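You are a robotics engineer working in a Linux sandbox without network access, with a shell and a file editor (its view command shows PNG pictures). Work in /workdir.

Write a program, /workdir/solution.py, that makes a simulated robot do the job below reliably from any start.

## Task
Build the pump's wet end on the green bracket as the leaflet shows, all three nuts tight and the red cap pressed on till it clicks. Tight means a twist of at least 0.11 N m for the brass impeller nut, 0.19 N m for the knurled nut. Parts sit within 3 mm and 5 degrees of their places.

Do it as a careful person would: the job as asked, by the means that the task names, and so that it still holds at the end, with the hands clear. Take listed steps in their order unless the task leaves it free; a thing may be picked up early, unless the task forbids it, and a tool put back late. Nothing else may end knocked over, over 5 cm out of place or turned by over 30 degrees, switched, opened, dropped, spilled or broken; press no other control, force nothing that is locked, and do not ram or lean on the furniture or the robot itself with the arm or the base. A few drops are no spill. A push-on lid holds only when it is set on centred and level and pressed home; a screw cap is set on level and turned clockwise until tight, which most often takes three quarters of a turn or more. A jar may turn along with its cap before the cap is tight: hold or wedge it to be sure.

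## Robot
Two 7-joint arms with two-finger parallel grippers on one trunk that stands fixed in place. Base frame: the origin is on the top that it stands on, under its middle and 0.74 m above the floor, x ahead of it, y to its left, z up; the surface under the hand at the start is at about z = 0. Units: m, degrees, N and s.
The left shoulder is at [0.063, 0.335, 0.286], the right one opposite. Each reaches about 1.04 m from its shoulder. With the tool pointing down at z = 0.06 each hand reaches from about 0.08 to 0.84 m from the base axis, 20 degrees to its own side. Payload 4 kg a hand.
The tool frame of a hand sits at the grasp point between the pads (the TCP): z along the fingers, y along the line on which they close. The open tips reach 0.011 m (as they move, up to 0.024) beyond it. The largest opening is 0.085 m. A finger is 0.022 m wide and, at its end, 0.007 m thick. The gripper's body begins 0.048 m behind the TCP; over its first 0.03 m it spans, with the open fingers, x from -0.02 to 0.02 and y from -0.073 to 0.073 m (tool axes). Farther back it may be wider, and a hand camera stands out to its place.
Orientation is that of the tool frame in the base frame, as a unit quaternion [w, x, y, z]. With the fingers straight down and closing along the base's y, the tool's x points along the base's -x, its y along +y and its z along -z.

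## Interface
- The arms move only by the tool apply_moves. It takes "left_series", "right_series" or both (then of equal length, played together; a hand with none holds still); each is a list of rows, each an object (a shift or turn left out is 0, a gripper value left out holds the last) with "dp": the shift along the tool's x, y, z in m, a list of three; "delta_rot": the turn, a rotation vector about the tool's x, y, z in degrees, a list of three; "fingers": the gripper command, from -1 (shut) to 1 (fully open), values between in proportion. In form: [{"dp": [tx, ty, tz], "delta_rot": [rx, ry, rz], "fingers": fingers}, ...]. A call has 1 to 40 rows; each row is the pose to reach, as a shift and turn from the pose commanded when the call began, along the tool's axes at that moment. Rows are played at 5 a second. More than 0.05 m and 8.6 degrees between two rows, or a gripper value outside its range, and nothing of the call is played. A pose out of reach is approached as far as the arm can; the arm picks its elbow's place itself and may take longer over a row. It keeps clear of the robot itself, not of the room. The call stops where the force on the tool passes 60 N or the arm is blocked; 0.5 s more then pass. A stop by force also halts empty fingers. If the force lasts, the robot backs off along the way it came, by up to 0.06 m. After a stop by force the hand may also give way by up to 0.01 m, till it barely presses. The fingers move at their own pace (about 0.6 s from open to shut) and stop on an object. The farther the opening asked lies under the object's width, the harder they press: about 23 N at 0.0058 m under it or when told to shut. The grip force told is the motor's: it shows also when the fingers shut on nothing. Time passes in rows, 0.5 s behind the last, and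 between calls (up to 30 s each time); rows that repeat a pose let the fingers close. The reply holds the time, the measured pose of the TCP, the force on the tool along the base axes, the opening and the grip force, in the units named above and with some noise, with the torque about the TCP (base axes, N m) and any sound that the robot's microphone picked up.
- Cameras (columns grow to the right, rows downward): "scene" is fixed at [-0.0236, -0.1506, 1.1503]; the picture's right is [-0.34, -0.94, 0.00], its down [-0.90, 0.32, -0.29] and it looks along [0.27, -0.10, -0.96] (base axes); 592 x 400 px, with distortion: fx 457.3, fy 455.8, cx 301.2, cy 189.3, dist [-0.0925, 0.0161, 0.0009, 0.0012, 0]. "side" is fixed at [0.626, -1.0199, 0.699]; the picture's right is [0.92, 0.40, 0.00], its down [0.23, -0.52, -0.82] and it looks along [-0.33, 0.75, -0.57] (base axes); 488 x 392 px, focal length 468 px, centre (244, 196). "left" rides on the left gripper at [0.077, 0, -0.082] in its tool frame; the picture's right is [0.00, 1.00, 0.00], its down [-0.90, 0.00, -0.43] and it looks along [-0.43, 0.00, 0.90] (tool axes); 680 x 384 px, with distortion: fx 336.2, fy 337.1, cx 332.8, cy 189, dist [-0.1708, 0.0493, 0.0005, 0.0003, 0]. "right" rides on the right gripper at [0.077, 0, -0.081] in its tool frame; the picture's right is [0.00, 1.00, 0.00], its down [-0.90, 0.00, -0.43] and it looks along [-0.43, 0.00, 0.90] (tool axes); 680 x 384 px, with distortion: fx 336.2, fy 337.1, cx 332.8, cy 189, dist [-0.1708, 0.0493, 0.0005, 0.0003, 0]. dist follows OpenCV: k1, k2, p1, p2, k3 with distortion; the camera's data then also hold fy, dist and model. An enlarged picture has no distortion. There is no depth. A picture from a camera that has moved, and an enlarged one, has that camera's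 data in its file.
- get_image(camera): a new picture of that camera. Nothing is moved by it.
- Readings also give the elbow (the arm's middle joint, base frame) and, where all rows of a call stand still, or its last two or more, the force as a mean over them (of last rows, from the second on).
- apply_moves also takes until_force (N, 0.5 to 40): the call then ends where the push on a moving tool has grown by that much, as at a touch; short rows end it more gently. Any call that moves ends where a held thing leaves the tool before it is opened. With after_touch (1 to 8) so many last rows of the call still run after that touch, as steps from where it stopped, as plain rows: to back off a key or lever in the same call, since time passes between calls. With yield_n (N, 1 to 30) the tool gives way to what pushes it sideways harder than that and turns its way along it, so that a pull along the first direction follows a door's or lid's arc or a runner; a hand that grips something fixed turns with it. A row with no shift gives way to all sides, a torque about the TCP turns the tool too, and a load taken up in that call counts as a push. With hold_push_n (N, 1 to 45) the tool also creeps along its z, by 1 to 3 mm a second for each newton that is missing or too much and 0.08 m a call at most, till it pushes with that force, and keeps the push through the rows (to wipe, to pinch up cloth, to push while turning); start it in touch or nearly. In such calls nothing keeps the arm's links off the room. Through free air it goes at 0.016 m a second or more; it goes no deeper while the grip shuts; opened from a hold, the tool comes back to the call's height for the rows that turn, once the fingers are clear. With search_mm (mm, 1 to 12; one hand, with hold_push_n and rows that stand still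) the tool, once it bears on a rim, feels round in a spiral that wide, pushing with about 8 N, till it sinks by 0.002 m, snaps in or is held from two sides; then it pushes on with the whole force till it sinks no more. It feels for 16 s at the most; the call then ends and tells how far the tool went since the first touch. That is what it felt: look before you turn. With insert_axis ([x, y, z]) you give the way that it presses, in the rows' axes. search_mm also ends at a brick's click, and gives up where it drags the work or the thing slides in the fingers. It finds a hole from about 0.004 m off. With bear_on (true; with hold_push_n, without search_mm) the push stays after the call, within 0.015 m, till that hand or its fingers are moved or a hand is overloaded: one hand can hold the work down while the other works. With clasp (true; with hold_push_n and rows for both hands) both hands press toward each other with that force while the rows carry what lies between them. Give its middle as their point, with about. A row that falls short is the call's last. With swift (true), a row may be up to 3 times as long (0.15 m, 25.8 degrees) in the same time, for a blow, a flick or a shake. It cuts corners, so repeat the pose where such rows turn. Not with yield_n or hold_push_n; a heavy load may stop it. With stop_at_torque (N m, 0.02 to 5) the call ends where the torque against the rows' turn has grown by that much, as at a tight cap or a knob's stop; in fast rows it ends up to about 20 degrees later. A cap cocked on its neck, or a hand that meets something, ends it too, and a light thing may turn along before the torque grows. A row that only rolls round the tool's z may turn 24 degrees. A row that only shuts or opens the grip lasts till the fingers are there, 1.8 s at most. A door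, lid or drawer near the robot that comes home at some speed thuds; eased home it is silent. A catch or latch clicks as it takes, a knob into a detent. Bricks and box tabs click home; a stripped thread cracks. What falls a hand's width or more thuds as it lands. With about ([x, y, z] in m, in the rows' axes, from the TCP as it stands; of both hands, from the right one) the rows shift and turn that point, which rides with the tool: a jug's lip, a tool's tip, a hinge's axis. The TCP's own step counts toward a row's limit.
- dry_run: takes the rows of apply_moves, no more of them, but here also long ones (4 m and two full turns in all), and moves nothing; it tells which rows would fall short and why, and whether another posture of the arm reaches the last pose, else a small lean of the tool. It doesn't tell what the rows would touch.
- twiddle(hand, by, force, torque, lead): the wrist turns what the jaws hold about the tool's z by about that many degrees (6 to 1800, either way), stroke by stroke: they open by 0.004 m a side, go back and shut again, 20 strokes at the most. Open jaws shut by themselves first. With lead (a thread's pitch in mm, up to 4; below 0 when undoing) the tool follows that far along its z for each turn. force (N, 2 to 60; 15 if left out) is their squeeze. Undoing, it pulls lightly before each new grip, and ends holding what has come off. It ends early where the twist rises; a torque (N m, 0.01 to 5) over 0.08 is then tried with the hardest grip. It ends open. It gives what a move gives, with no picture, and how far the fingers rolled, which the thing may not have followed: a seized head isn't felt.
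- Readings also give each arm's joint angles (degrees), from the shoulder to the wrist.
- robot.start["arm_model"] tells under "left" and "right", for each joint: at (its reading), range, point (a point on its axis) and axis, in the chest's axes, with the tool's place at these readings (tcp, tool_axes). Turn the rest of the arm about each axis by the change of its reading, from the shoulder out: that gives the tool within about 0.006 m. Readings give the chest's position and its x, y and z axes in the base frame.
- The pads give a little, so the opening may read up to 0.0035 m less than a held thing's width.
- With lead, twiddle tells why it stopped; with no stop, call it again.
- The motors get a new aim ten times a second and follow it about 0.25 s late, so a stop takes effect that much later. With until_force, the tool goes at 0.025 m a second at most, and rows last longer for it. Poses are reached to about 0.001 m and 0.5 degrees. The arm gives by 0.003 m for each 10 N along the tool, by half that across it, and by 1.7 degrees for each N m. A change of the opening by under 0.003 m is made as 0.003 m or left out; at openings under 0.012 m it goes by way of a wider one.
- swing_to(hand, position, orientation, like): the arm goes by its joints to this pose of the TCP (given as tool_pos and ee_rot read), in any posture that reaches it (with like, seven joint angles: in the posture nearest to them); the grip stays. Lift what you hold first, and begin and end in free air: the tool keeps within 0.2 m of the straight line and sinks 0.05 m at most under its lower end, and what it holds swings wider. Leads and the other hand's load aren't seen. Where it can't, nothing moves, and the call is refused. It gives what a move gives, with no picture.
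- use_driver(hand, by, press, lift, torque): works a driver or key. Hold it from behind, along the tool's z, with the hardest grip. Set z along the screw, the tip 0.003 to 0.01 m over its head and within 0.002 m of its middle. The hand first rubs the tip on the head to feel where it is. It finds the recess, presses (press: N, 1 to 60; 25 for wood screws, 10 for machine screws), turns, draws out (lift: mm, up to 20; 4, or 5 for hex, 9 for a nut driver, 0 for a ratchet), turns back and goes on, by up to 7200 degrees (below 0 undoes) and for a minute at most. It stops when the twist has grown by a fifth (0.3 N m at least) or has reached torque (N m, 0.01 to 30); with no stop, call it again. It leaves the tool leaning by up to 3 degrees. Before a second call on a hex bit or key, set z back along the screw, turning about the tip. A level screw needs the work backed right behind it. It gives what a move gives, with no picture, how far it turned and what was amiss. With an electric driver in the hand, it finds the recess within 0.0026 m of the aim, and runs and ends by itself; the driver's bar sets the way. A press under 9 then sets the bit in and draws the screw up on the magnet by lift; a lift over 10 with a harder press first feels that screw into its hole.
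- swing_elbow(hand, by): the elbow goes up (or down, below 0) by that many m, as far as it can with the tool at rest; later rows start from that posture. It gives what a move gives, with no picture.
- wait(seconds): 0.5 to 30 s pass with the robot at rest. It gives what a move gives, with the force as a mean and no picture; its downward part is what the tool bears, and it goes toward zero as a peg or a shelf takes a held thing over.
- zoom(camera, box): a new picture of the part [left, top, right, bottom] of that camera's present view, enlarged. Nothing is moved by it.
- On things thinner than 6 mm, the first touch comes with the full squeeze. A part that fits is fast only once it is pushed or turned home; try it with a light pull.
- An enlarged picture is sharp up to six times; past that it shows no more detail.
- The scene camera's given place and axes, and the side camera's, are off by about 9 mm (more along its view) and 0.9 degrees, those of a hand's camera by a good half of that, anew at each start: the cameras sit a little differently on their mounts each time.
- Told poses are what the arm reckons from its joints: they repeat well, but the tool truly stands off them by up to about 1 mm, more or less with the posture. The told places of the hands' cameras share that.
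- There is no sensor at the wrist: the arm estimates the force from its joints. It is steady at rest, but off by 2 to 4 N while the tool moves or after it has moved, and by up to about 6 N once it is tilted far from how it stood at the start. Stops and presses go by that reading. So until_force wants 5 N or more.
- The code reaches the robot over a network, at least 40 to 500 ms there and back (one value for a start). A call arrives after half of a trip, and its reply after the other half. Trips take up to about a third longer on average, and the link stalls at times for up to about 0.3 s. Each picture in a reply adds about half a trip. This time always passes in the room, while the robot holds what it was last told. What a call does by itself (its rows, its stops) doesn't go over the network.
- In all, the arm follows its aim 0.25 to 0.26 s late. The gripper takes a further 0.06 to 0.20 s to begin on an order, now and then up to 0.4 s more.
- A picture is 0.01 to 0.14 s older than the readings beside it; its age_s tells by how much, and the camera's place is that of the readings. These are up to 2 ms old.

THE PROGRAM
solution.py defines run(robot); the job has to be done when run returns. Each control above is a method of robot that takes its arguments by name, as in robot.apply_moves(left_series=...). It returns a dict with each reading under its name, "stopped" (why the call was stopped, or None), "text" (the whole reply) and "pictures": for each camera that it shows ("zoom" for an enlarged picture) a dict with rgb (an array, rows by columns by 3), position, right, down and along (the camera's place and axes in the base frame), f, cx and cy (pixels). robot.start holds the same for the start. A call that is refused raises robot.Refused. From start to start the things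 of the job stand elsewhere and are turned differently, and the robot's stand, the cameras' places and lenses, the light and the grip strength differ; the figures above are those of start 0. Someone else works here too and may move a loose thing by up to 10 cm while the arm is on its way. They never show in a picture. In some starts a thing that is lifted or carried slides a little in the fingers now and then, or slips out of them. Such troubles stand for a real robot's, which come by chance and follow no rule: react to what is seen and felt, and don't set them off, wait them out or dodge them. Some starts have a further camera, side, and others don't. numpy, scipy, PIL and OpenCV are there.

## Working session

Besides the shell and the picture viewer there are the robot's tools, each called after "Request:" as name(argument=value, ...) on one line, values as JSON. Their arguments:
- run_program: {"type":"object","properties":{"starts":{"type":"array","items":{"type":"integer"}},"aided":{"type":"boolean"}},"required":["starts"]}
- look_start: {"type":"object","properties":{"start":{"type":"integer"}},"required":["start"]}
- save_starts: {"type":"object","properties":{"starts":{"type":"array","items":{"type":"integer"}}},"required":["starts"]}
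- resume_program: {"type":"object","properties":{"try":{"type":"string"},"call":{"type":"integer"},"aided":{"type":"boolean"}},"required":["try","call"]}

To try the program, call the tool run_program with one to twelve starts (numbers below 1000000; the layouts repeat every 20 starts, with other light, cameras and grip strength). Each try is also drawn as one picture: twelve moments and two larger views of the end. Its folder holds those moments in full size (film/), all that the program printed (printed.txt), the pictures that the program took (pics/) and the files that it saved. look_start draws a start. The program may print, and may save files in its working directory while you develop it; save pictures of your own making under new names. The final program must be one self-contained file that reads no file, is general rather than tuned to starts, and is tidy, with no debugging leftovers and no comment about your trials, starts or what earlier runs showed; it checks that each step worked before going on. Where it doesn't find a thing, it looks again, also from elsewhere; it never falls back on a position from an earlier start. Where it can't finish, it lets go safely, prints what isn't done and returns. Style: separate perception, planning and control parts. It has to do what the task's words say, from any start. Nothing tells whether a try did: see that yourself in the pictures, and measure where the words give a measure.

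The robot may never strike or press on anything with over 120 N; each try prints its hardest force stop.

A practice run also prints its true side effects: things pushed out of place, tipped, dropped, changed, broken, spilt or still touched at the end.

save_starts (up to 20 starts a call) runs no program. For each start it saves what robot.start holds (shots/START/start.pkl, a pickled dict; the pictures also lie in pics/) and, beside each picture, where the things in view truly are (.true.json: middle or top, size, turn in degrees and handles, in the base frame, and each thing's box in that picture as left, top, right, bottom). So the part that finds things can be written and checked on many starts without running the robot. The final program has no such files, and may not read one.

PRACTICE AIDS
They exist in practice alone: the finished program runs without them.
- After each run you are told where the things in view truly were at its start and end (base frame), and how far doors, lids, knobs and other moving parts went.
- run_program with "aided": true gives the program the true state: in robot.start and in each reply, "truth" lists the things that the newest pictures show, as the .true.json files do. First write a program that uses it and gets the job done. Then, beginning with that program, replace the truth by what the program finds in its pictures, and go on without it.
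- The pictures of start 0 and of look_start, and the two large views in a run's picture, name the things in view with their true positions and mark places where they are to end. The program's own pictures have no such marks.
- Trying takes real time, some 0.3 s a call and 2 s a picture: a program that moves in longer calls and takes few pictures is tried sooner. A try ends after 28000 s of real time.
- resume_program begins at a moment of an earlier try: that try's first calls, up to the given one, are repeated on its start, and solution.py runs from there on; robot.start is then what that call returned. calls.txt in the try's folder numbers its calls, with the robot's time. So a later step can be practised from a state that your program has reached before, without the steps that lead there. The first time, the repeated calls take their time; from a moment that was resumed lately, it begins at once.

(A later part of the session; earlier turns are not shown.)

Request:
run_program(starts=[430,431,432,433,434,435,436,437,438,439])

```text
start 430: the program ran to its end; ended at 1308 s after 600 calls; force stops 0; side effects: none; picture: runs/074_start430/film.png
truly, at the start (base frame, m): ceramic seal ring middle [0.415, 0.143, 0.005], turned 41.0 degrees; spring seal middle [0.06, 0.07, 0.008], turned -20.0 degrees; steel seal chamber middle [0.404, -0.166, 0.014], turned 40.0 degrees; impeller middle [0.301, 0.112, 0.011], turned -37.0 degrees; impeller middle [0.169, 0.008, 0.011], turned -166.0 degrees; impeller middle [0.259, -0.096, 0.011], turned 19.0 degrees; diffuser ring middle [0.444, -0.075, 0.013], turned -88.0 degrees; diffuser ring middle [0.673, -0.025, 0.013], turned -78.0 degrees; inlet cover middle [0.768, 0.114, 0.027], turned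 -39.0 degrees; brass impeller nut middle [0.741, -0.079, 0.008], turned 153.0 degrees; knurled nut middle [0.522, 0.154, 0.009], turned -173.0 degrees; knurled nut middle [0.603, -0.031, 0.009], turned -100.0 degrees; red dust cap middle [0.622, -0.168, 0.008], turned -14.0 degrees; leaflet middle [0.431, 0.307, 0.133], turned -4.0 degrees
truly, at the end (base frame, m): ceramic seal ring middle [0.399, 0.02, 0.038], turned 55.0 degrees; spring seal middle [0.4, 0.02, 0.051], turned -92.0 degrees; steel seal chamber middle [0.4, 0.02, 0.048], turned 54.0 degrees; impeller middle [0.4, 0.02, 0.114], turned -180.0 degrees; impeller middle [0.4, 0.02, 0.07], turned 179.0 degrees; impeller middle [0.4, 0.02, 0.092], turned -121.0 degrees; diffuser ring middle [0.4, 0.02, 0.092], turned 6.0 degrees; diffuser ring middle [0.4, 0.021, 0.071], turned -78.0 degrees; inlet cover middle [0.4, 0.02, 0.129], turned 0.0 degrees; brass impeller nut middle [0.4, 0.02, 0.134], turned -123.0 degrees; knurled nut middle [0.348, 0.02, 0.126], turned 180.0 degrees; knurled nut middle [0.452, 0.02, 0.127], turned 86.0 degrees; red dust cap middle [0.4, 0.02, 0.152], turned -19.0 degrees; leaflet middle [0.431, 0.307, 0.133], turned -4.0 degrees
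The wet end is built.

start 431: the program ran to its end; ended at 3945 s after 2067 calls; force stops 12, the hardest at 70 N; side effects: none; picture: runs/074_start431/film.png
truly, at the start (base frame, m): ceramic seal ring middle [0.077, 0.157, 0.005], turned 49.0 degrees; spring seal middle [0.172, 0.232, 0.008], turned 122.0 degrees; steel seal chamber middle [-0.065, 0.231, 0.014], turned 109.0 degrees; impeller middle [0.341, 0.022, 0.011], turned 159.0 degrees; impeller middle [0.315, 0.108, 0.011], turned -57.0 degrees; impeller middle [0.033, -0.107, 0.011], turned -72.0 degrees; diffuser ring middle [0.176, -0.09, 0.013], turned -151.0 degrees; diffuser ring middle [0.372, -0.386, 0.013], turned -152.0 degrees; inlet cover middle [0.414, -0.144, 0.027], turned -66.0 degrees; brass impeller nut middle [0.085, 0.107, 0.008], turned 101.0 degrees; knurled nut middle [0.287, -0.252, 0.009], turned -106.0 degrees; knurled nut middle [0.574, -0.069, 0.009], turned 130.0 degrees; red dust cap middle [0.57, -0.318, 0.008], turned 59.0 degrees; leaflet middle [0.462, 0.216, 0.133], turned -47.0 degrees
truly, at the end (base frame, m): ceramic seal ring middle [0.227, 0.014, 0.038], turned -132.0 degrees; spring seal middle [0.226, 0.014, 0.051], turned 133.0 degrees; steel seal chamber middle [0.226, 0.015, 0.048], turned 141.0 degrees; impeller middle [0.226, 0.014, 0.092], turned -168.0 degrees; impeller middle [0.226, 0.014, 0.07], turned -108.0 degrees; impeller middle [0.226, 0.014, 0.114], turned -110.0 degrees; diffuser ring middle [0.226, 0.014, 0.093], turned 125.0 degrees; diffuser ring middle [0.226, 0.015, 0.071], turned -12.0 degrees; inlet cover middle [0.227, 0.01, 0.138], turned -43.0 degrees; brass impeller nut middle [0.226, 0.014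, 0.133], turned -159.0 degrees; knurled nut middle [0.263, -0.023, 0.128], turned 174.0 degrees; knurled nut middle [0.44, -0.168, 0.011], turned 107.0 degrees; red dust cap middle [0.57, -0.318, 0.008], turned 59.0 degrees
Trouble with the inlet cover: the inlet cover left the fingers.
Trouble with the knurled nut: the knurled nut left the fingers.
Trouble with the knurled nut: it is no longer as it was.
Trouble with the knurled nut: stopped in row 2 (right hand): the arm was blocked (hand on something outside); the commanded pose is now the measured one.
Trouble with the knurled nut: stopped in row 3 (right hand): the force on the tool passed its limit at 70 N (the readings are from after the stop); the commanded pose is now the measured one.
Trouble with the knurled nut: stopped in row 3 (right hand): the force on the tool passed its limit at 63 N (the readings are from after the stop); the commanded pose is now the measured one.
Trouble with the knurled nut: stopped in row 2 (right hand): the force on the tool passed its limit at 67 N (the readings are from after the stop); the commanded pose is now the measured one.
Trouble with the knurled nut: it is no longer as it was.
Trouble with the knurled nut: it is no longer as it was.
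Trouble with the knurled nut: it is no longer as it was.
Trouble with the knurled nut: stopped in row 2 (right hand): the arm was blocked (hand on something outside); the commanded pose is now the measured one.
Trouble with the knurled nut: stopped in row 3 (right hand): the force on the tool passed its limit at 60 N (the readings are from after the stop); the commanded pose is now the measured one.
Trouble with the knurled nut: it is no longer as it was.
Trouble with the knurled nut: it is no longer as it was.
Trouble with the knurled nut: none is to be seen within reach.
Trouble with the knurled nut: it is no longer as it was.
Trouble with the knurled nut: it is no longer as it was.
Trouble with the knurled nut: it is no longer as it was.
Trouble with the knurled nut: it is no longer as it was.
Stopping: the knurled nut could not be managed.
Not done: knurled nut, red cap.

start 432: the program ran to its end; ended at 4317 s after 866 calls; force stops 0; side effects: none; picture: runs/074_start432/film.png
truly, at the start (base frame, m): ceramic seal ring middle [0.274, 0.298, 0.005], turned 20.0 degrees; spring seal middle [0.27, -0.077, 0.008], turned -90.0 degrees; steel seal chamber middle [0.427, 0.197, 0.014], turned 118.0 degrees; impeller middle [0.19, 0.36, 0.011], turned 104.0 degrees; impeller middle [0.202, 0.223, 0.011], turned 12.0 degrees; impeller middle [0.101, 0.151, 0.011], turned 59.0 degrees; diffuser ring middle [0.202, -0.26, 0.013], turned -174.0 degrees; diffuser ring middle [0.141, -0.136, 0.013], turned -90.0 degrees; inlet cover middle [0.393, -0.189, 0.027], turned -87.0 degrees; brass impeller nut middle [0.319, -0.154, 0.008], turned 7.0 degrees; knurled nut middle [0.297, -0.306, 0.009], turned 18.0 degrees; knurled nut middle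 [0.229, -0.184, 0.009], turned 93.0 degrees; red dust cap middle [0.122, 0.059, 0.008], turned -152.0 degrees; leaflet middle [0.588, 0.031, 0.133], turned -90.0 degrees
truly, at the end (base frame, m): ceramic seal ring middle [0.27, 0.05, 0.038], turned -6.0 degrees; spring seal middle [0.27, 0.05, 0.051], turned 84.0 degrees; steel seal chamber middle [0.269, 0.05, 0.048], turned 103.0 degrees; impeller middle [0.27, 0.05, 0.114], turned 30.0 degrees; impeller middle [0.27, 0.05, 0.092], turned 31.0 degrees; impeller middle [0.27, 0.05, 0.07], turned 90.0 degrees; diffuser ring middle [0.27, 0.051, 0.092], turned 175.0 degrees; diffuser ring middle [0.27, 0.051, 0.07], turned -139.0 degrees; inlet cover middle [0.27, 0.05, 0.129], turned -91.0 degrees; brass impeller nut middle [0.27, 0.05, 0.134], turned 76.0 degrees; knurled nut middle [0.27, -0.002, 0.126], turned 40.0 degrees; knurled nut middle [0.27, 0.102, 0.126], turned 72.0 degrees; red dust cap middle [0.27, 0.05, 0.152], turned -123.0 degrees
Trouble with the knurled nut: it does not run down.
Trouble with the knurled nut: it does not run down.
Trouble with the knurled nut: it does not run down.
Trouble with the knurled nut: it does not run down.
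Trouble with the knurled nut: it does not run down.
Trouble with the knurled nut: it does not run down.
Trouble with the knurled nuts: the cover is not level.
The wet end is built.

start 433: the program ran to its end; ended at 1289 s after 542 calls; force stops 0; side effects: none; picture: runs/074_start433/film.png
truly, at the start (base frame, m): ceramic seal ring middle [0.473, -0.084, 0.005], turned 74.0 degrees; spring seal middle [0.403, 0.152, 0.008], turned 164.0 degrees; steel seal chamber middle [0.124, -0.117, 0.014], turned 4.0 degrees; impeller middle [0.171, 0.21, 0.011], turned 12.0 degrees; impeller middle [0.414, -0.017, 0.011], turned 100.0 degrees; impeller middle [0.239, -0.031, 0.011], turned 143.0 degrees; diffuser ring middle [0.417, -0.2, 0.013], turned -76.0 degrees; diffuser ring middle [0.119, -0.565, 0.013], turned -113.0 degrees; inlet cover middle [0.167, -0.392, 0.027], turned -72.0 degrees; brass impeller nut middle [0.42, -0.36, 0.008], turned 39.0 degrees; knurled nut middle [0.222, -0.237, 0.009], turned -12.0 degrees; knurled nut middle [0.132, -0.218, 0.009], turned -89.0 degrees; red dust cap middle [0.443, -0.286, 0.008], turned 155.0 degrees; leaflet middle [0.633, -0.143, 0.133], turned -90.0 degrees; diffuser carton middle [0.64, 0.33, 0.06], turned -86.0 degrees
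truly, at the end (base frame, m): ceramic seal ring middle [0.32, -0.2, 0.038], turned -176.0 degrees; spring seal middle [0.32, -0.2, 0.051], turned 127.0 degrees; steel seal chamber middle [0.32, -0.2, 0.048], turned -11.0 degrees; impeller middle [0.32, -0.2, 0.114], turned 90.0 degrees; impeller middle [0.32, -0.2, 0.07], turned 90.0 degrees; impeller middle [0.32, -0.2, 0.092], turned -150.0 degrees; diffuser ring middle [0.32, -0.201, 0.071], turned -156.0 degrees; diffuser ring middle [0.32, -0.2, 0.092], turned 57.0 degrees; inlet cover middle [0.32, -0.2, 0.129], turned 89.0 degrees; brass impeller nut middle [0.32, -0.2, 0.134], turned 98.0 degrees; knurled nut middle [0.32, -0.148, 0.126], turned -81.0 degrees; knurled nut middle [0.32, -0.252, 0.127], turned 51.0 degrees; red dust cap middle [0.32, -0.2, 0.152], turned 140.0 degrees; leaflet middle [0.633, -0.143, 0.133], turned -90.0 degrees
The wet end is built.

start 434: the program ran to its end; ended at 1397 s after 529 calls; force stops 0; side effects: none; picture: runs/074_start434/film.png
truly, at the start (base frame, m): ceramic seal ring middle [0.281, 0.182, 0.005], turned -96.0 degrees; spring seal middle [0.079, 0.031, 0.008], turned 43.0 degrees; steel seal chamber middle [0.022, 0.179, 0.014], turned 23.0 degrees; impeller middle [0.225, 0.403, 0.011], turned -152.0 degrees; impeller middle [0.198, 0.231, 0.011], turned -27.0 degrees; impeller middle [0.401, 0.173, 0.011], turned -70.0 degrees; diffuser ring middle [0.131, -0.069, 0.013], turned -117.0 degrees; diffuser ring middle [0.17, 0.039, 0.013], turned -97.0 degrees; inlet cover middle [0.353, -0.342, 0.027], turned 105.0 degrees; brass impeller nut middle [0.383, 0.092, 0.008], turned -8.0 degrees; knurled nut middle [0.275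, -0.342, 0.009], turned 159.0 degrees; knurled nut middle [0.324, -0.098, 0.009], turned 112.0 degrees; red dust cap middle [0.272, -0.207, 0.008], turned -152.0 degrees; leaflet middle [0.572, 0.058, 0.133], turned -89.0 degrees
truly, at the end (base frame, m): ceramic seal ring middle [0.27, 0.051, 0.038], turned -86.0 degrees; spring seal middle [0.27, 0.05, 0.051], turned 7.0 degrees; steel seal chamber middle [0.27, 0.05, 0.048], turned -172.0 degrees; impeller middle [0.27, 0.05, 0.092], turned 90.0 degrees; impeller middle [0.27, 0.05, 0.114], turned -91.0 degrees; impeller middle [0.27, 0.05, 0.07], turned -91.0 degrees; diffuser ring middle [0.27, 0.05, 0.071], turned -167.0 degrees; diffuser ring middle [0.269, 0.05, 0.092], turned 33.0 degrees; inlet cover middle [0.27, 0.05, 0.129], turned -90.0 degrees; brass impeller nut middle [0.27, 0.05, 0.134], turned 77.0 degrees; knurled nut middle [0.27, 0.102, 0.126], turned -158.0 degrees; knurled nut middle [0.27, -0.002, 0.127], turned -61.0 degrees; red dust cap middle [0.27, 0.05, 0.152], turned -142.0 degrees; leaflet middle [0.572, 0.058, 0.133], turned -89.0 degrees
The wet end is built.

start 435: the program ran to its end; ended at 1247 s after 483 calls; force stops 0; side effects: none; picture: runs/074_start435/film.png
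truly, at the start (base frame, m): ceramic seal ring middle [0.16, 0.061, 0.005], turned 127.0 degrees; spring seal middle [0.107, -0.123, 0.008], turned 54.0 degrees; steel seal chamber middle [0.235, -0.049, 0.014], turned 60.0 degrees; impeller middle [0.636, -0.179, 0.011], turned -142.0 degrees; impeller middle [0.443, 0.029, 0.011], turned 45.0 degrees; impeller middle [0.315, -0.098, 0.011], turned -155.0 degrees; diffuser ring middle [0.351, -0.351, 0.013], turned -51.0 degrees; diffuser ring middle [0.612, -0.282, 0.013], turned -139.0 degrees; inlet cover middle [0.748, -0.423, 0.027], turned -145.0 degrees; brass impeller nut middle [0.365, -0.032, 0.008], turned 86.0 degrees; knurled nut middle [0.632, -0.361, 0.009], turned -33.0 degrees; knurled nut middle [0.526, -0.457, 0.009], turned 45.0 degrees; red dust cap middle [0.557, -0.095, 0.008], turned 24.0 degrees; leaflet middle [0.672, 0.006, 0.133], turned -46.0 degrees
truly, at the end (base frame, m): ceramic seal ring middle [0.438, -0.198, 0.038], turned 77.0 degrees; spring seal middle [0.439, -0.198, 0.051], turned 17.0 degrees; steel seal chamber middle [0.439, -0.198, 0.048], turned -76.0 degrees; impeller middle [0.438, -0.198, 0.114], turned -45.0 degrees; impeller middle [0.438, -0.198, 0.07], turned 74.0 degrees; impeller middle [0.438, -0.198, 0.092], turned 74.0 degrees; diffuser ring middle [0.439, -0.198, 0.07], turned -87.0 degrees; diffuser ring middle [0.439, -0.198, 0.092], turned -114.0 degrees; inlet cover middle [0.439, -0.197, 0.129], turned -45.0 degrees; brass impeller nut middle [0.438, -0.198, 0.134], turned 141.0 degrees; knurled nut middle [0.475, -0.235, 0.127], turned 100.0 degrees; knurled nut middle [0.402, -0.161, 0.126], turned 53.0 degrees; red dust cap middle [0.439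, -0.197, 0.152], turned 144.0 degrees
The wet end is built.

start 436: the program ran to its end; ended at 1248 s after 526 calls; force stops 0; side effects: none; picture: runs/074_start436/film.png
truly, at the start (base frame, m): ceramic seal ring middle [0.329, 0.395, 0.005], turned -162.0 degrees; spring seal middle [0.194, 0.347, 0.008], turned 66.0 degrees; steel seal chamber middle [0.164, 0.417, 0.014], turned -71.0 degrees; impeller middle [0.45, 0.15, 0.011], turned 0.0 degrees; impeller middle [0.452, 0.3, 0.011], turned 114.0 degrees; impeller middle [0.252, 0.256, 0.011], turned -71.0 degrees; diffuser ring middle [0.189, -0.262, 0.013], turned 65.0 degrees; diffuser ring middle [0.378, -0.228, 0.013], turned 118.0 degrees; inlet cover middle [0.182, 0.068, 0.027], turned -27.0 degrees; brass impeller nut middle [0.431, 0.221, 0.008], turned 57.0 degrees; knurled nut middle [0.442, 0.037, 0.009], turned -34.0 degrees; knurled nut middle [0.289, -0.141, 0.009], turned -138.0 degrees; red dust cap middle [0.476, -0.129, 0.008], turned -169.0 degrees; leaflet middle [0.629, 0.136, 0.133], turned -91.0 degrees
truly, at the end (base frame, m): ceramic seal ring middle [0.32, 0.1, 0.038], turned 108.0 degrees; spring seal middle [0.32, 0.1, 0.051], turned 57.0 degrees; steel seal chamber middle [0.321, 0.1, 0.048], turned -116.0 degrees; impeller middle [0.32, 0.1, 0.092], turned 30.0 degrees; impeller middle [0.32, 0.1, 0.07], turned -30.0 degrees; impeller middle [0.32, 0.1, 0.114], turned -91.0 degrees; diffuser ring middle [0.32, 0.1, 0.093], turned -16.0 degrees; diffuser ring middle [0.32, 0.099, 0.071], turned 98.0 degrees; inlet cover middle [0.32, 0.101, 0.129], turned -90.0 degrees; brass impeller nut middle [0.32, 0.1, 0.134], turned -173.0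 degrees; knurled nut middle [0.32, 0.152, 0.126], turned -111.0 degrees; knurled nut middle [0.32, 0.048, 0.127], turned 173.0 degrees; red dust cap middle [0.32, 0.101, 0.152], turned 176.0 degrees
The wet end is built.

start 437: the program ran to its end; ended at 1326 s after 569 calls; force stops 0; side effects: none; picture: runs/074_start437/film.png
truly, at the start (base frame, m): ceramic seal ring middle [0.668, 0.202, 0.005], turned -155.0 degrees; spring seal middle [0.371, 0.251, 0.008], turned 116.0 degrees; steel seal chamber middle [0.486, 0.406, 0.014], turned 50.0 degrees; impeller middle [0.544, 0.13, 0.011], turned 136.0 degrees; impeller middle [0.169, 0.138, 0.011], turned -120.0 degrees; impeller middle [0.436, 0.169, 0.011], turned 132.0 degrees; diffuser ring middle [0.124, -0.063, 0.013], turned -139.0 degrees; diffuser ring middle [0.42, -0.008, 0.013], turned -84.0 degrees; inlet cover middle [-0.072, -0.15, 0.027], turned -45.0 degrees; brass impeller nut middle [0.323, 0.172, 0.008], turned -68.0 degrees; knurled nut middle [0.155, -0.27, 0.009], turned -162.0 degrees; knurled nut middle [0.161, -0.133, 0.009], turned 154.0 degrees; red dust cap middle [0.262, 0.276, 0.008], turned 160.0 degrees; leaflet middle [0.564, -0.109, 0.133], turned -135.0 degrees
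truly, at the end (base frame, m): ceramic seal ring middle [0.297, 0.057, 0.038], turned 136.0 degrees; spring seal middle [0.297, 0.057, 0.051], turned 11.0 degrees; steel seal chamber middle [0.297, 0.057, 0.048], turned 79.0 degrees; impeller middle [0.297, 0.057, 0.07], turned 163.0 degrees; impeller middle [0.297, 0.056, 0.114], turned -78.0 degrees; impeller middle [0.297, 0.057, 0.092], turned 163.0 degrees; diffuser ring middle [0.297, 0.057, 0.092], turned -53.0 degrees; diffuser ring middle [0.297, 0.057, 0.07], turned -44.0 degrees; inlet cover middle [0.296, 0.056, 0.129], turned 45.0 degrees; brass impeller nut middle [0.297, 0.057, 0.133], turned -43.0 degrees; knurled nut middle [0.334, 0.093, 0.126], turned 20.0 degrees; knurled nut middle [0.26, 0.02, 0.127], turned -94.0 degrees; red dust cap middle [0.296, 0.056, 0.152], turned 132.0 degrees
Trouble with the impeller: it is no longer as it was.
The wet end is built.

start 438: the program ran to its end; ended at 1256 s after 525 calls; force stops 0; side effects: none; picture: runs/074_start438/film.png
truly, at the start (base frame, m): ceramic seal ring middle [0.379, -0.395, 0.005], turned -150.0 degrees; spring seal middle [0.316, 0.031, 0.008], turned 40.0 degrees; steel seal chamber middle [0.27, -0.024, 0.014], turned -130.0 degrees; impeller middle [0.302, 0.111, 0.011], turned 2.0 degrees; impeller middle [0.193, -0.232, 0.011], turned 109.0 degrees; impeller middle [0.364, -0.068, 0.011], turned -103.0 degrees; diffuser ring middle [0.356, -0.304, 0.013], turned -52.0 degrees; diffuser ring middle [0.514, -0.338, 0.013], turned -145.0 degrees; inlet cover middle [0.514, -0.128, 0.027], turned 169.0 degrees; brass impeller nut middle [0.425, 0.046, 0.008], turned -154.0 degrees; knurled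 nut middle [0.541, -0.58, 0.009], turned 123.0 degrees; knurled nut middle [0.588, -0.241, 0.009], turned -62.0 degrees; red dust cap middle [0.536, -0.503, 0.008], turned 38.0 degrees; leaflet middle [0.658, 0.01, 0.133], turned -46.0 degrees
truly, at the end (base frame, m): ceramic seal ring middle [0.438, -0.198, 0.038], turned -100.0 degrees; spring seal middle [0.439, -0.198, 0.051], turned -32.0 degrees; steel seal chamber middle [0.439, -0.197, 0.048], turned 140.0 degrees; impeller middle [0.438, -0.198, 0.092], turned 15.0 degrees; impeller middle [0.439, -0.198, 0.114], turned 14.0 degrees; impeller middle [0.438, -0.198, 0.07], turned 74.0 degrees; diffuser ring middle [0.439, -0.198, 0.092], turned 27.0 degrees; diffuser ring middle [0.439, -0.198, 0.071], turned -136.0 degrees; inlet cover middle [0.439, -0.198, 0.129], turned 135.0 degrees; brass impeller nut middle [0.438, -0.198, 0.134], turned 11.0 degrees; knurled nut middle [0.475, -0.235, 0.127], turned 48.0 degrees; knurled nut middle [0.402, -0.161, 0.126], turned -49.0 degrees; red dust cap middle [0.438, -0.198, 0.152], turned 68.0 degrees
The wet end is built.

start 439: the program ran to its end; ended at 1350 s after 534 calls; force stops 0; side effects: none; picture: runs/074_start439/film.png
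truly, at the start (base frame, m): ceramic seal ring middle [0.241, -0.131, 0.005], turned -28.0 degrees; spring seal middle [0.395, 0.131, 0.008], turned 128.0 degrees; steel seal chamber middle [0.346, -0.109, 0.014], turned -107.0 degrees; impeller middle [0.247, -0.039, 0.011], turned 103.0 degrees; impeller middle [0.224, 0.038, 0.011], turned 143.0 degrees; impeller middle [0.086, 0.09, 0.011], turned 82.0 degrees; diffuser ring middle [0.558, -0.099, 0.013], turned 13.0 degrees; diffuser ring middle [0.79, 0.078, 0.013], turned 104.0 degrees; inlet cover middle [0.575, 0.08, 0.027], turned -31.0 degrees; brass impeller nut middle [0.692, -0.236, 0.008], turned 175.0 degrees; knurled nut middle [0.439, -0.144, 0.009], turned 157.0 degrees; knurled nut middle [0.627, -0.114, 0.009], turned -128.0 degrees; red dust cap middle [0.48, 0.184, 0.008], turned 90.0 degrees; leaflet middle [0.444, 0.327, 0.133], turned 1.0 degrees
truly, at the end (base frame, m): ceramic seal ring middle [0.4, 0.02, 0.038], turned -89.0 degrees; spring seal middle [0.4, 0.02, 0.051], turned 65.0 degrees; steel seal chamber middle [0.401, 0.02, 0.048], turned -137.0 degrees; impeller middle [0.4, 0.02, 0.092], turned 117.0 degrees; impeller middle [0.4, 0.02, 0.07], turned 178.0 degrees; impeller middle [0.4, 0.02, 0.114], turned 60.0 degrees; diffuser ring middle [0.4, 0.019, 0.071], turned 19.0 degrees; diffuser ring middle [0.4, 0.02, 0.093], turned 35.0 degrees; inlet cover middle [0.399, 0.02, 0.13], turned 0.0 degrees; brass impeller nut middle [0.4, 0.02, 0.133], turned -46.0 degrees; knurled nut middle [0.452, 0.02, 0.129], turned -2.0 degrees; knurled nut middle [0.348, 0.02, 0.126], turned 130.0 degrees; red dust cap middle [0.398, 0.02, 0.152], turned 143.0 degrees; leaflet middle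 [0.444, 0.327, 0.133], turned 1.0 degrees
The wet end is built.
```

```bash
cd /workdir && cmp solution.py tmp/solution_final4.py && echo same; for s in 431 432 439; do echo == $s; ls runs/074_start$s/pics/*.png | wc -l; grep -n "twiddle" runs/074_start$s/calls.txt | awk '{printf "%s:%s ", $1,$2}' | sed 's/[0-9]*:\([0-9]*:\)/\1/g' | fold -w 200 | head -6; echo; done
```

```text
same
== 431
1246
396:809.9 403:883.9 409:913.0 411:932.0 501:1165.0 508:1214.9 
== 432
204
340:579.6 347:651.5 354:679.0 356:692.9 420:848.0 428:922.3 436:971.6 468:1086.0 476:1159.8 482:1231.1 491:1305.1 497:1377.0 503:1448.2 513:1524.8 520:1597.8 528:1671.8 534:1743.6 542:1817.3 549:1890.
4 562:1974.4 572:2051.1 578:2122.6 586:2197.0 593:2270.3 599:2342.1 612:2426.0 618:2498.2 625:2571.4 631:2642.6 638:2715.7 644:2786.9 657:2870.8 664:2944.0 670:3016.2 678:3090.6 684:3161.7 691:3234.6 
704:3318.5 710:3390.3 718:3464.8 728:3542.3 739:3620.3 745:3692.3 758:3775.9 764:3847.6 770:3912.2 779:3938.5 781:3956.9 783:3972.7 794:4018.6 802:4090.4 809:4163.9 816:4199.4 819:4224.1 829:4247.9 83
1:4261.7 
== 439
152
330:612.5 336:685.2 343:715.5 345:730.4 408:909.5 415:932.4 457:1074.5 463:1137.5 472:1181.1 479:1209.4 480:1224.8 482:1239.3 492:1268.7 494:1283.0 
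```

View /workdir/runs/074_start431/film.png

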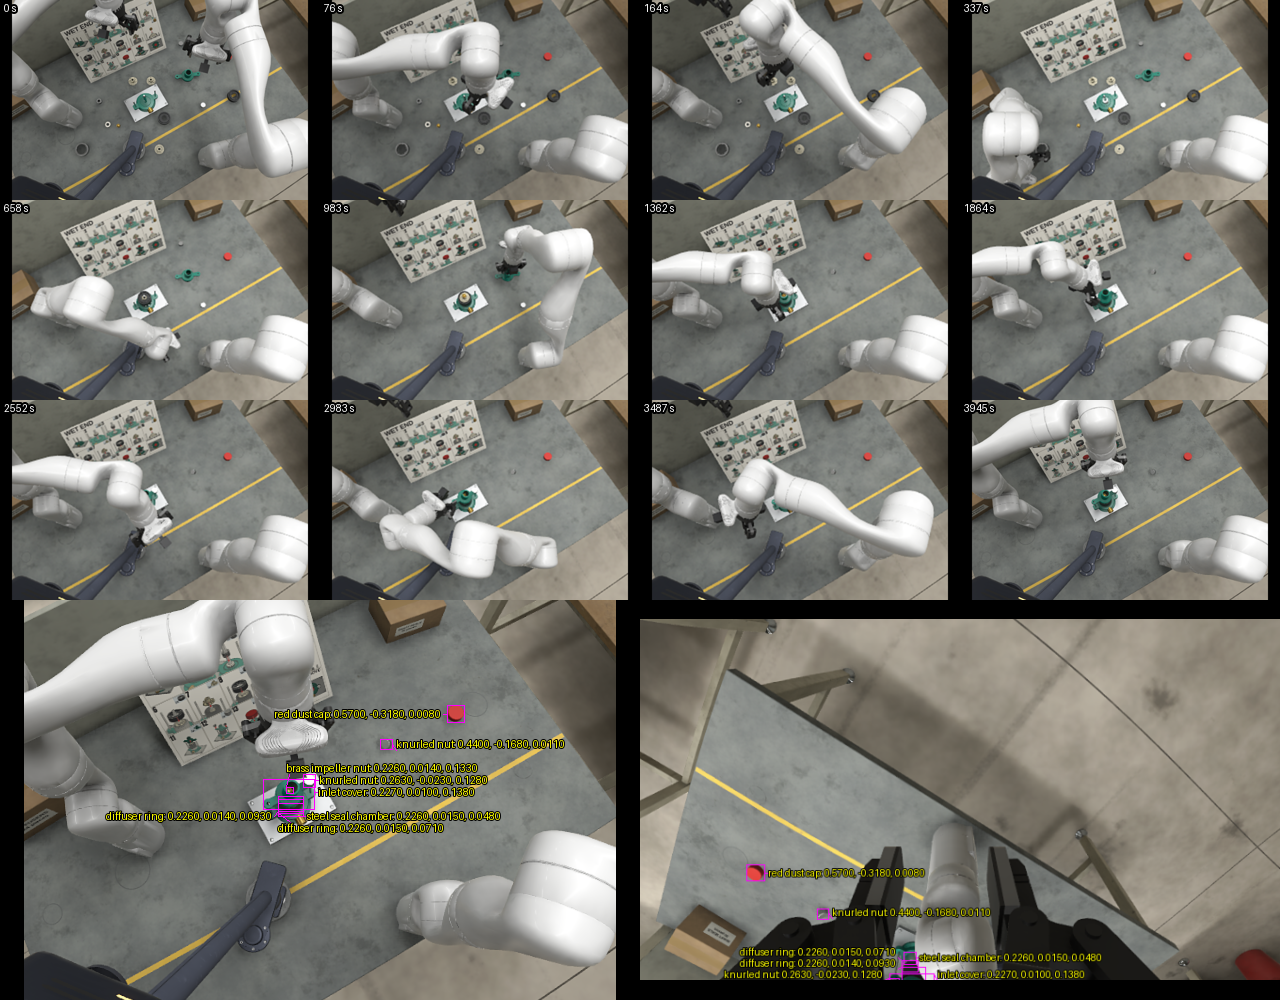

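```bash
cd /workdir && cmp solution.py tmp/solution_final4.py && echo same && python3 -m py_compile solution.py && echo compiles && wc -l solution.py && grep -nE "open\(|pickle|np\.load|imread|imwrite|truth|\.json" solution.py | head; ls -d tries/* 2>/dev/null | tail -12; ls | head -40
```

```text
same
compiles
2606 solution.py
__pycache__
dev
pics
runs
shots
solution.py
src
start0
tmp
```

```bash
cd /workdir && ls runs | tail -14; for d in $(ls -d runs/*439* runs/074*/*439* 2>/dev/null); do echo "== $d"; ls $d; done
```

```text
070_start424
071_start424
072_start424
073_start424
074_start430
074_start431
074_start432
074_start433
074_start434
074_start435
074_start436
074_start437
074_start438
074_start439
== runs/074_start439
calls.txt
film
film.png
pics
printed.txt
solution.py
```

```bash
cd /workdir && cat runs/074_start439/printed.txt | tail -40; echo ----; grep -n "twiddle" runs/074_start439/calls.txt | cut -c1-400; echo ---- 438; grep -n "twiddle" runs/074_start438/calls.txt | cut -c1-400; echo; head -3 runs/074_start439/calls.txt | cut -c1-300; ls runs/074_start439/film; ls runs/074_start439/pics | tail -12
```

```text
The wet end is built.
----
330:330 612.5 s twiddle
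336:336 685.2 s twiddle
343:343 715.5 s twiddle
345:345 730.4 s twiddle
408:408 909.5 s twiddle
415:415 932.4 s twiddle
457:457 1074.5 s twiddle
463:463 1137.5 s twiddle
472:472 1181.1 s twiddle
479:479 1209.4 s twiddle
480:480 1224.8 s twiddle
482:482 1239.3 s twiddle
492:492 1268.7 s twiddle
494:494 1283.0 s twiddle
---- 438
328:328 542.6 s twiddle
335:335 614.4 s twiddle
341:341 640.2 s twiddle
343:343 653.5 s twiddle
412:412 820.4 s twiddle
423:423 886.0 s twiddle
453:453 995.9 s twiddle
459:459 1068.5 s twiddle
466:466 1088.8 s twiddle
476:476 1121.9 s twiddle
477:477 1136.9 s twiddle
479:479 1151.4 s twiddle
489:489 1185.1 s twiddle
492:492 1199.7 s twiddle
494:494 1213.6 s twiddle

1 0.2 s get_image
2 0.7 s get_image
3 1.2 s get_image
00_0s.png
01_36s.png
02_74s.png
03_127s.png
04_184s.png
05_258s.png
06_356s.png
07_493s.png
08_730s.png
09_957s.png
10_1138s.png
11_1350s.png
564_left.json
564_left.png
567_zoom.json
567_zoom.png
570_zoom.json
570_zoom.png
577_zoom.json
577_zoom.png
578_zoom.json
578_zoom.png
589_zoom.json
589_zoom.png
```

```bash
cd /workdir && grep -n "def \|^class " solution.py | sed -n '1,400p' | grep -n -i -E "nut|screw|tight|cover|twid|level"
```

```text
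49:302:def cover_shape():
51:318:def brass_nut_shape():
52:327:def brass_nut_flank():
53:340:def knurled_nut_shape():
54:349:def knurled_nut_flank():
71:563:    def cover(self, points):
103:858:def shows_hole(view, nut):
217:1830:    def twiddle(self, by, pitch, torque):
273:2365:    def start_nut(self, hand, step, seat, yaw):
280:2433:    def reach_for_nut(self, hand, step):
282:2461:    def tighten(self, hand, step):
283:2470:    def tighten_cover(self):
291:2551:    def clamp_cover(self):
```

View /workdir/runs/074_start439/film.png

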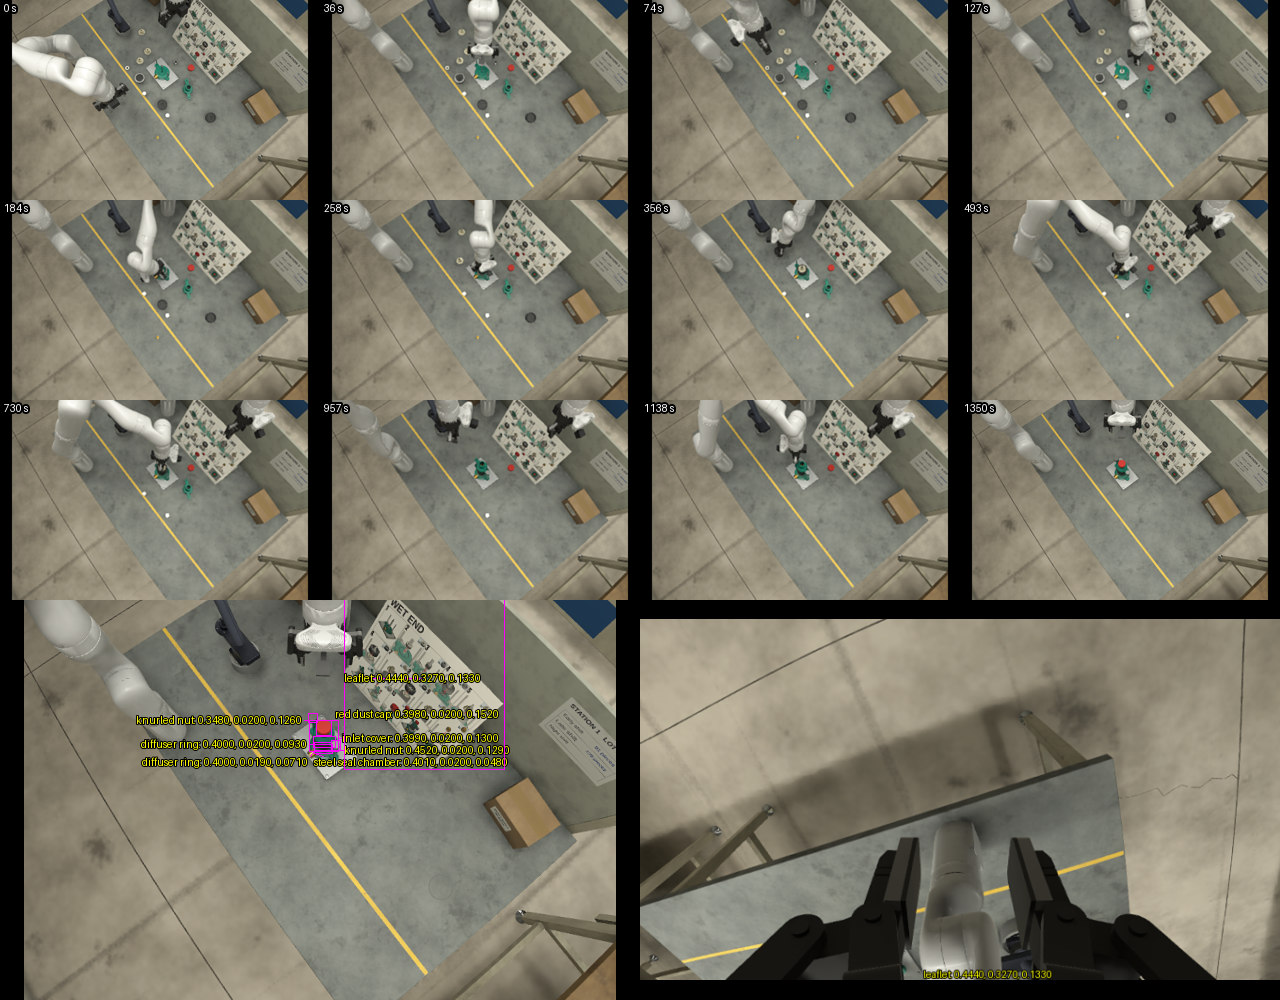

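```bash
cd /workdir && sed -n 2360,2606p solution.py
```

```text
            if hand.pose.p[2] > deep_enough:
                return False
        hand.let_go()
        return True

    def start_nut(self, hand, step, seat, yaw):
        """Presses the nut on its thread and gives it half a turn. Returns whether it went onto the thread."""
        deep_enough = tool_over(hand.held, seat.at_height(step.entry - step.lead_in), yaw).p[2]
        if not hand.lower(tool_over(hand.held, seat, yaw), 7, deep_enough, step=0.004):
            hand.feel_about()
            if hand.pose.p[2] > deep_enough + step.lead_in / 2:
                return False
        axis = Pose(hand.aim.out(hand.held.pose.p))
        half_turn = [axis.nudged([0, 0, 0, 0, 0, -by]) @ axis.inverse() @ hand.aim for by in range(8, 161, 8)]
        hand.follow(half_turn, hold_push_n=5)
        if hand.pose.p[2] > deep_enough:
            return False
        hand.let_go()
        return True

    def rise(self, hand):
        hand.move(hand.aim.at_height(max(OVER_THE_WORK, hand.aim.p[2] + 0.02)), rest=4)

    def go_over(self, hand, step, turned=0):
        """Brings the empty hand to where it looks down on a seat."""
        seat = hand.bracket @ step.seat
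        nothing = Thing(step.kind, Pose.tool([0, 0, 0], 0).inverse())
        yaw = plan_fitting_yaw(hand.arm, nothing, seat, hand.bracket) + turned
        hand.opening = min(WIDEST, step.kind.grip_width + 12 * MM)
        self.crew.travel(hand, Pose.tool(seat.at_height(max(OVER_THE_WORK, seat.p[2] + 0.06)).p, yaw), rest=4)

    def look_for(self, hand, step):
        """The part on or over its seat, looked for from several sides; or None."""
        self.rise(hand)
        for turned in SIDES_OF_VIEW:
            self.go_over(hand, step, turned)
            seen = self.examine(hand, step)
            if seen:
                return seen
        return None

    def find(self, hand, step):
        return self.examine(hand, step) or self.look_for(hand, step)

    def examine(self, hand, step):
        """The part as it is seen on or over its seat, or None."""
        seat = hand.bracket @ step.seat
        others = [thing for other, thing in self.room.fitted.items() if other is not step]
        view = hand.look_at(Thing(step.kind, seat), 0.012)
        seen = fit_seated(view, step.kind, seat, others)
        return seen if is_on_the_work(view, seen) else None

    def free_rim(self, hand, step):
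        """Sees to it that an impeller does not lean with its rim on the casing under it, where it would jam the nut.

        The casing is shifted toward the rim's high side; if it lies too deep for that, the impeller the other way.
        """
        under = STEPS[STEPS.index(step) - 1]
        shifted, sense = (step, 1) if under.kind.lean else (under, -1)
        for _ in range(3):
            impeller = self.find(hand, step)
            if not is_seated(impeller, step) or impeller.pose.tilt < 0.9:
                return
            way = sense * direction(heading(impeller.pose.R[:, 2]))
            self.go_over(hand, shifted)
            grasp = Grasp(Thing(shifted.kind, hand.bracket @ shifted.seat), hand.side, hand.aim.yaw, 0)
            hand.descend(grasp.pose, 2 * MM)
            hand.set_opening(0)
            for by in (2 * MM, 0.4 * MM):
                hand.move(grasp.pose.shifted(way * by), rest=2)
            hand.set_opening(grasp.opening)
            self.rise(hand)

    def reach_for_nut(self, hand, step):
        """Sets the open fingers round a nut that is on its thread. Returns how far it stands over its seat."""
        hand.move(hand.aim, rest=2)
        nut = self.find(hand, step)
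        if nut is None:
            self.room.fitted.pop(step, None)
            raise Trouble("it is not on its thread")
        seat = hand.bracket @ step.seat
        gap = nut.pose.p[2] - seat.p[2]
        yaw = hand.pose.yaw + (wrap(nut.pose.yaw - hand.pose.yaw, 60) if step.kind.flats else 0)
        goal = Grasp(Thing(step.kind, seat.at_height(nut.pose.p[2])), hand.side, yaw, 0).pose
        if step.kind is KNURLED_NUT:
            lowest = LOWEST_TURNING_TIPS + tip_reach(step.kind.grip_width) + np.clip(gap, 0, 2.5 * MM)
            goal = goal.at_height(max(goal.p[2], lowest))
        if hand.pose.p[2] > goal.p[2] + 4 * MM:
            hand.move(goal.at_height(hand.aim.p[2]))
            hand.descend(goal, 2 * MM)
        hand.settle(goal, within=0.6 * MM)
        return gap

    def run_down(self, hand, step):
        """Turns a nut of the cover down till it nearly bears; any farther, and alone, it would tip the cover."""
        for _ in range(6):
            by = 360 * (self.reach_for_nut(hand, step) - 0.6 * MM) / (step.pitch * MM)
            if by < 90 or hand.twiddle(min(by, 900), step.pitch, 1.15 * step.torque) or by <= 900:
                return
        raise Trouble("it does not run down")

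    def tighten(self, hand, step):
        """Turns a nut till it twice withstands more twist than it has to."""
        for _ in range(7):
            by = 360 * self.reach_for_nut(hand, step) / (step.pitch * MM)
            if hand.twiddle(np.clip(by + 360, 360, 900), step.pitch, 1.15 * step.torque):
                if any(hand.twiddle(60, step.pitch, factor * step.torque) for factor in (1.7, 1.15)):
                    return
        raise Trouble("it does not get tight")

    def tighten_cover(self):
        """Tightens the cover's nuts. If one gets tight too high up, the other has tipped the cover and is eased off."""
        hand = self.crew.active
        for step, other in (COVER_NUTS[::-1], COVER_NUTS):
            self.go_over(hand, step)
            self.tighten(hand, step)
            self.rise(hand)
            nut = self.find(hand, step)
            if nut and nut.pose.p[2] > step.seat.p[2] + 2 * MM:
                self.go_over(hand, other)
                self.reach_for_nut(hand, other)
                hand.twiddle(-400, -other.pitch, 5 * other.torque)
                raise Trouble("the cover is not level")

    def press_home(self, hand, step):
        """Presses the cap down with the nearly shut fingers, till it clicks."""
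        seat = hand.bracket @ step.seat
        over = Pose.tool(seat.at_height(step.entry + CAP.height + 0.006 + tip_reach(0)).p, hand.pose.yaw)
        hand.move(over)
        hand.set_opening(0.016)
        for _ in range(3):
            hand.feel(over.shifted(-UP * 0.036), 38, step=0.002)
            hand.follow(straight(hand.aim, over))
            if hand.link.has_heard("snap", "click"):
                hand.set_opening(WIDEST)
                return
        raise Trouble("it does not click")


# ======================================================================================
# Control: the job
# ======================================================================================

ATTEMPTS = 40  # at one step
REPEATS = 10   # of one and the same trouble at one step


class Job:
    """Goes through the steps of the leaflet."""

    def __init__(self, robot):
        self.crew = Crew(robot)
        self.scout, self.room = Scout(self.crew), self.crew.room
        self.picker, self.fitter = Picker(self.crew, self.scout), Fitter(self.crew, self.scout)

    def persist(self, name, action):
        """Tries an action till it works, getting clear after each failure."""
        troubles = []
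        while len(troubles) < ATTEMPTS and all(troubles.count(trouble) < REPEATS for trouble in troubles):
            try:
                return action()
            except Trouble as trouble:
                print(f"Trouble with the {name}: {trouble}.")
                troubles.append(str(trouble))
                self.get_clear()
        raise Trouble(f"the {name} could not be managed")

    def get_clear(self):
        """Lifts the working hand away from what it was at, and sets down what it holds."""
        hand = self.crew.active
        if hand:
            with suppress(Trouble):
                if not hand.held and hand.opening < 0.02:
                    hand.set_opening(0.03)
                way = straight(hand.aim, hand.aim.at_height(max(hand.aim.p[2] + 0.02, 0.2)), 0.025)
                way = takewhile(lambda pose: box_gaps(pose.out(hand.body), *STAND_PLATE).min() > 0, way)
                hand.follow([hand.aim, *way])
                if hand.aim.p[2] > 0.19 and abs(hand.angles[6]) > 170:
                    hand.unwind()
                if hand.held:
                    self.picker.set_down(hand)

    def prepare(self):
        self.scout.map_bench()
        self.persist("survey", lambda: self.scout.survey(PARTS, self.room.bracket.p, HOME_HEIGHT, 8))

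    def do(self, step):
        self.persist(step.kind.name, partial(self.fit, step))
        if step is COVER_NUTS[-1]:
            self.persist("knurled nuts", self.clamp_cover)

    def clamp_cover(self):
        """Tightens the cover's nuts; one that has been found missing from its stud is first put there."""
        for step in COVER_NUTS:
            if step not in self.room.fitted:
                self.fit(step)
        self.fitter.tighten_cover()

    def fit(self, step):
        """Gets a part onto its seat, unless an earlier attempt has left it there, and makes it fast."""
        fitter = self.fitter
        if self.crew.active and self.crew.active.held:
            self.picker.set_down(self.crew.active)
        if not (fitter.offers[step] and self.scout.missing(step.kind) > 0 and self.is_in_place(step)):
            hand = self.picker.fetch(step.kind)
            self.crew.link.sounds = ""
            fitter.put_on(hand, step)
        hand = self.crew.active
        if step.kind is CAP:
            fitter.press_home(hand, step)
        elif step.kind is BRASS_NUT:
            fitter.tighten(hand, step)
        elif step.kind is KNURLED_NUT:
            fitter.run_down(hand, step)
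        fitter.rise(hand)
        if step.kind is IMPELLER:
            fitter.free_rim(hand, step)
        if step.kind is not KNURLED_NUT and not is_seated(fitter.find(hand, step), step):
            raise Trouble("it is not to be seen on its seat")
        self.room.fitted[step] = Thing(step.kind, hand.bracket @ step.seat)

    def is_in_place(self, step):
        """Whether the part is on its seat or ready to be driven there. One that has stuck counts as loose again."""
        seen = self.fitter.look_for(self.crew.active, step)
        if seen and not (step.pitch or step.kind is CAP or is_seated(seen, step)):
            self.room.loose.append(replace(seen, pose=Pose.upright(seen.pose.p, seen.pose.yaw)))
            return False
        return bool(seen)

    def stand_clear(self):
        self.get_clear()
        if self.crew.active:
            with suppress(Trouble):
                self.crew.go_home(self.crew.active)


def run(robot):
    job, left = Job(robot), list(STEPS)
    try:
        job.prepare()
        while left:
            job.do(left[0])
            left.pop(0)
    except Trouble as trouble:
        print(f"Stopping: {trouble}.")
    job.stand_clear()
    print("Not done: " + ", ".join(step.kind.name for step in left) + "." if left else "The wet end is built.")
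```

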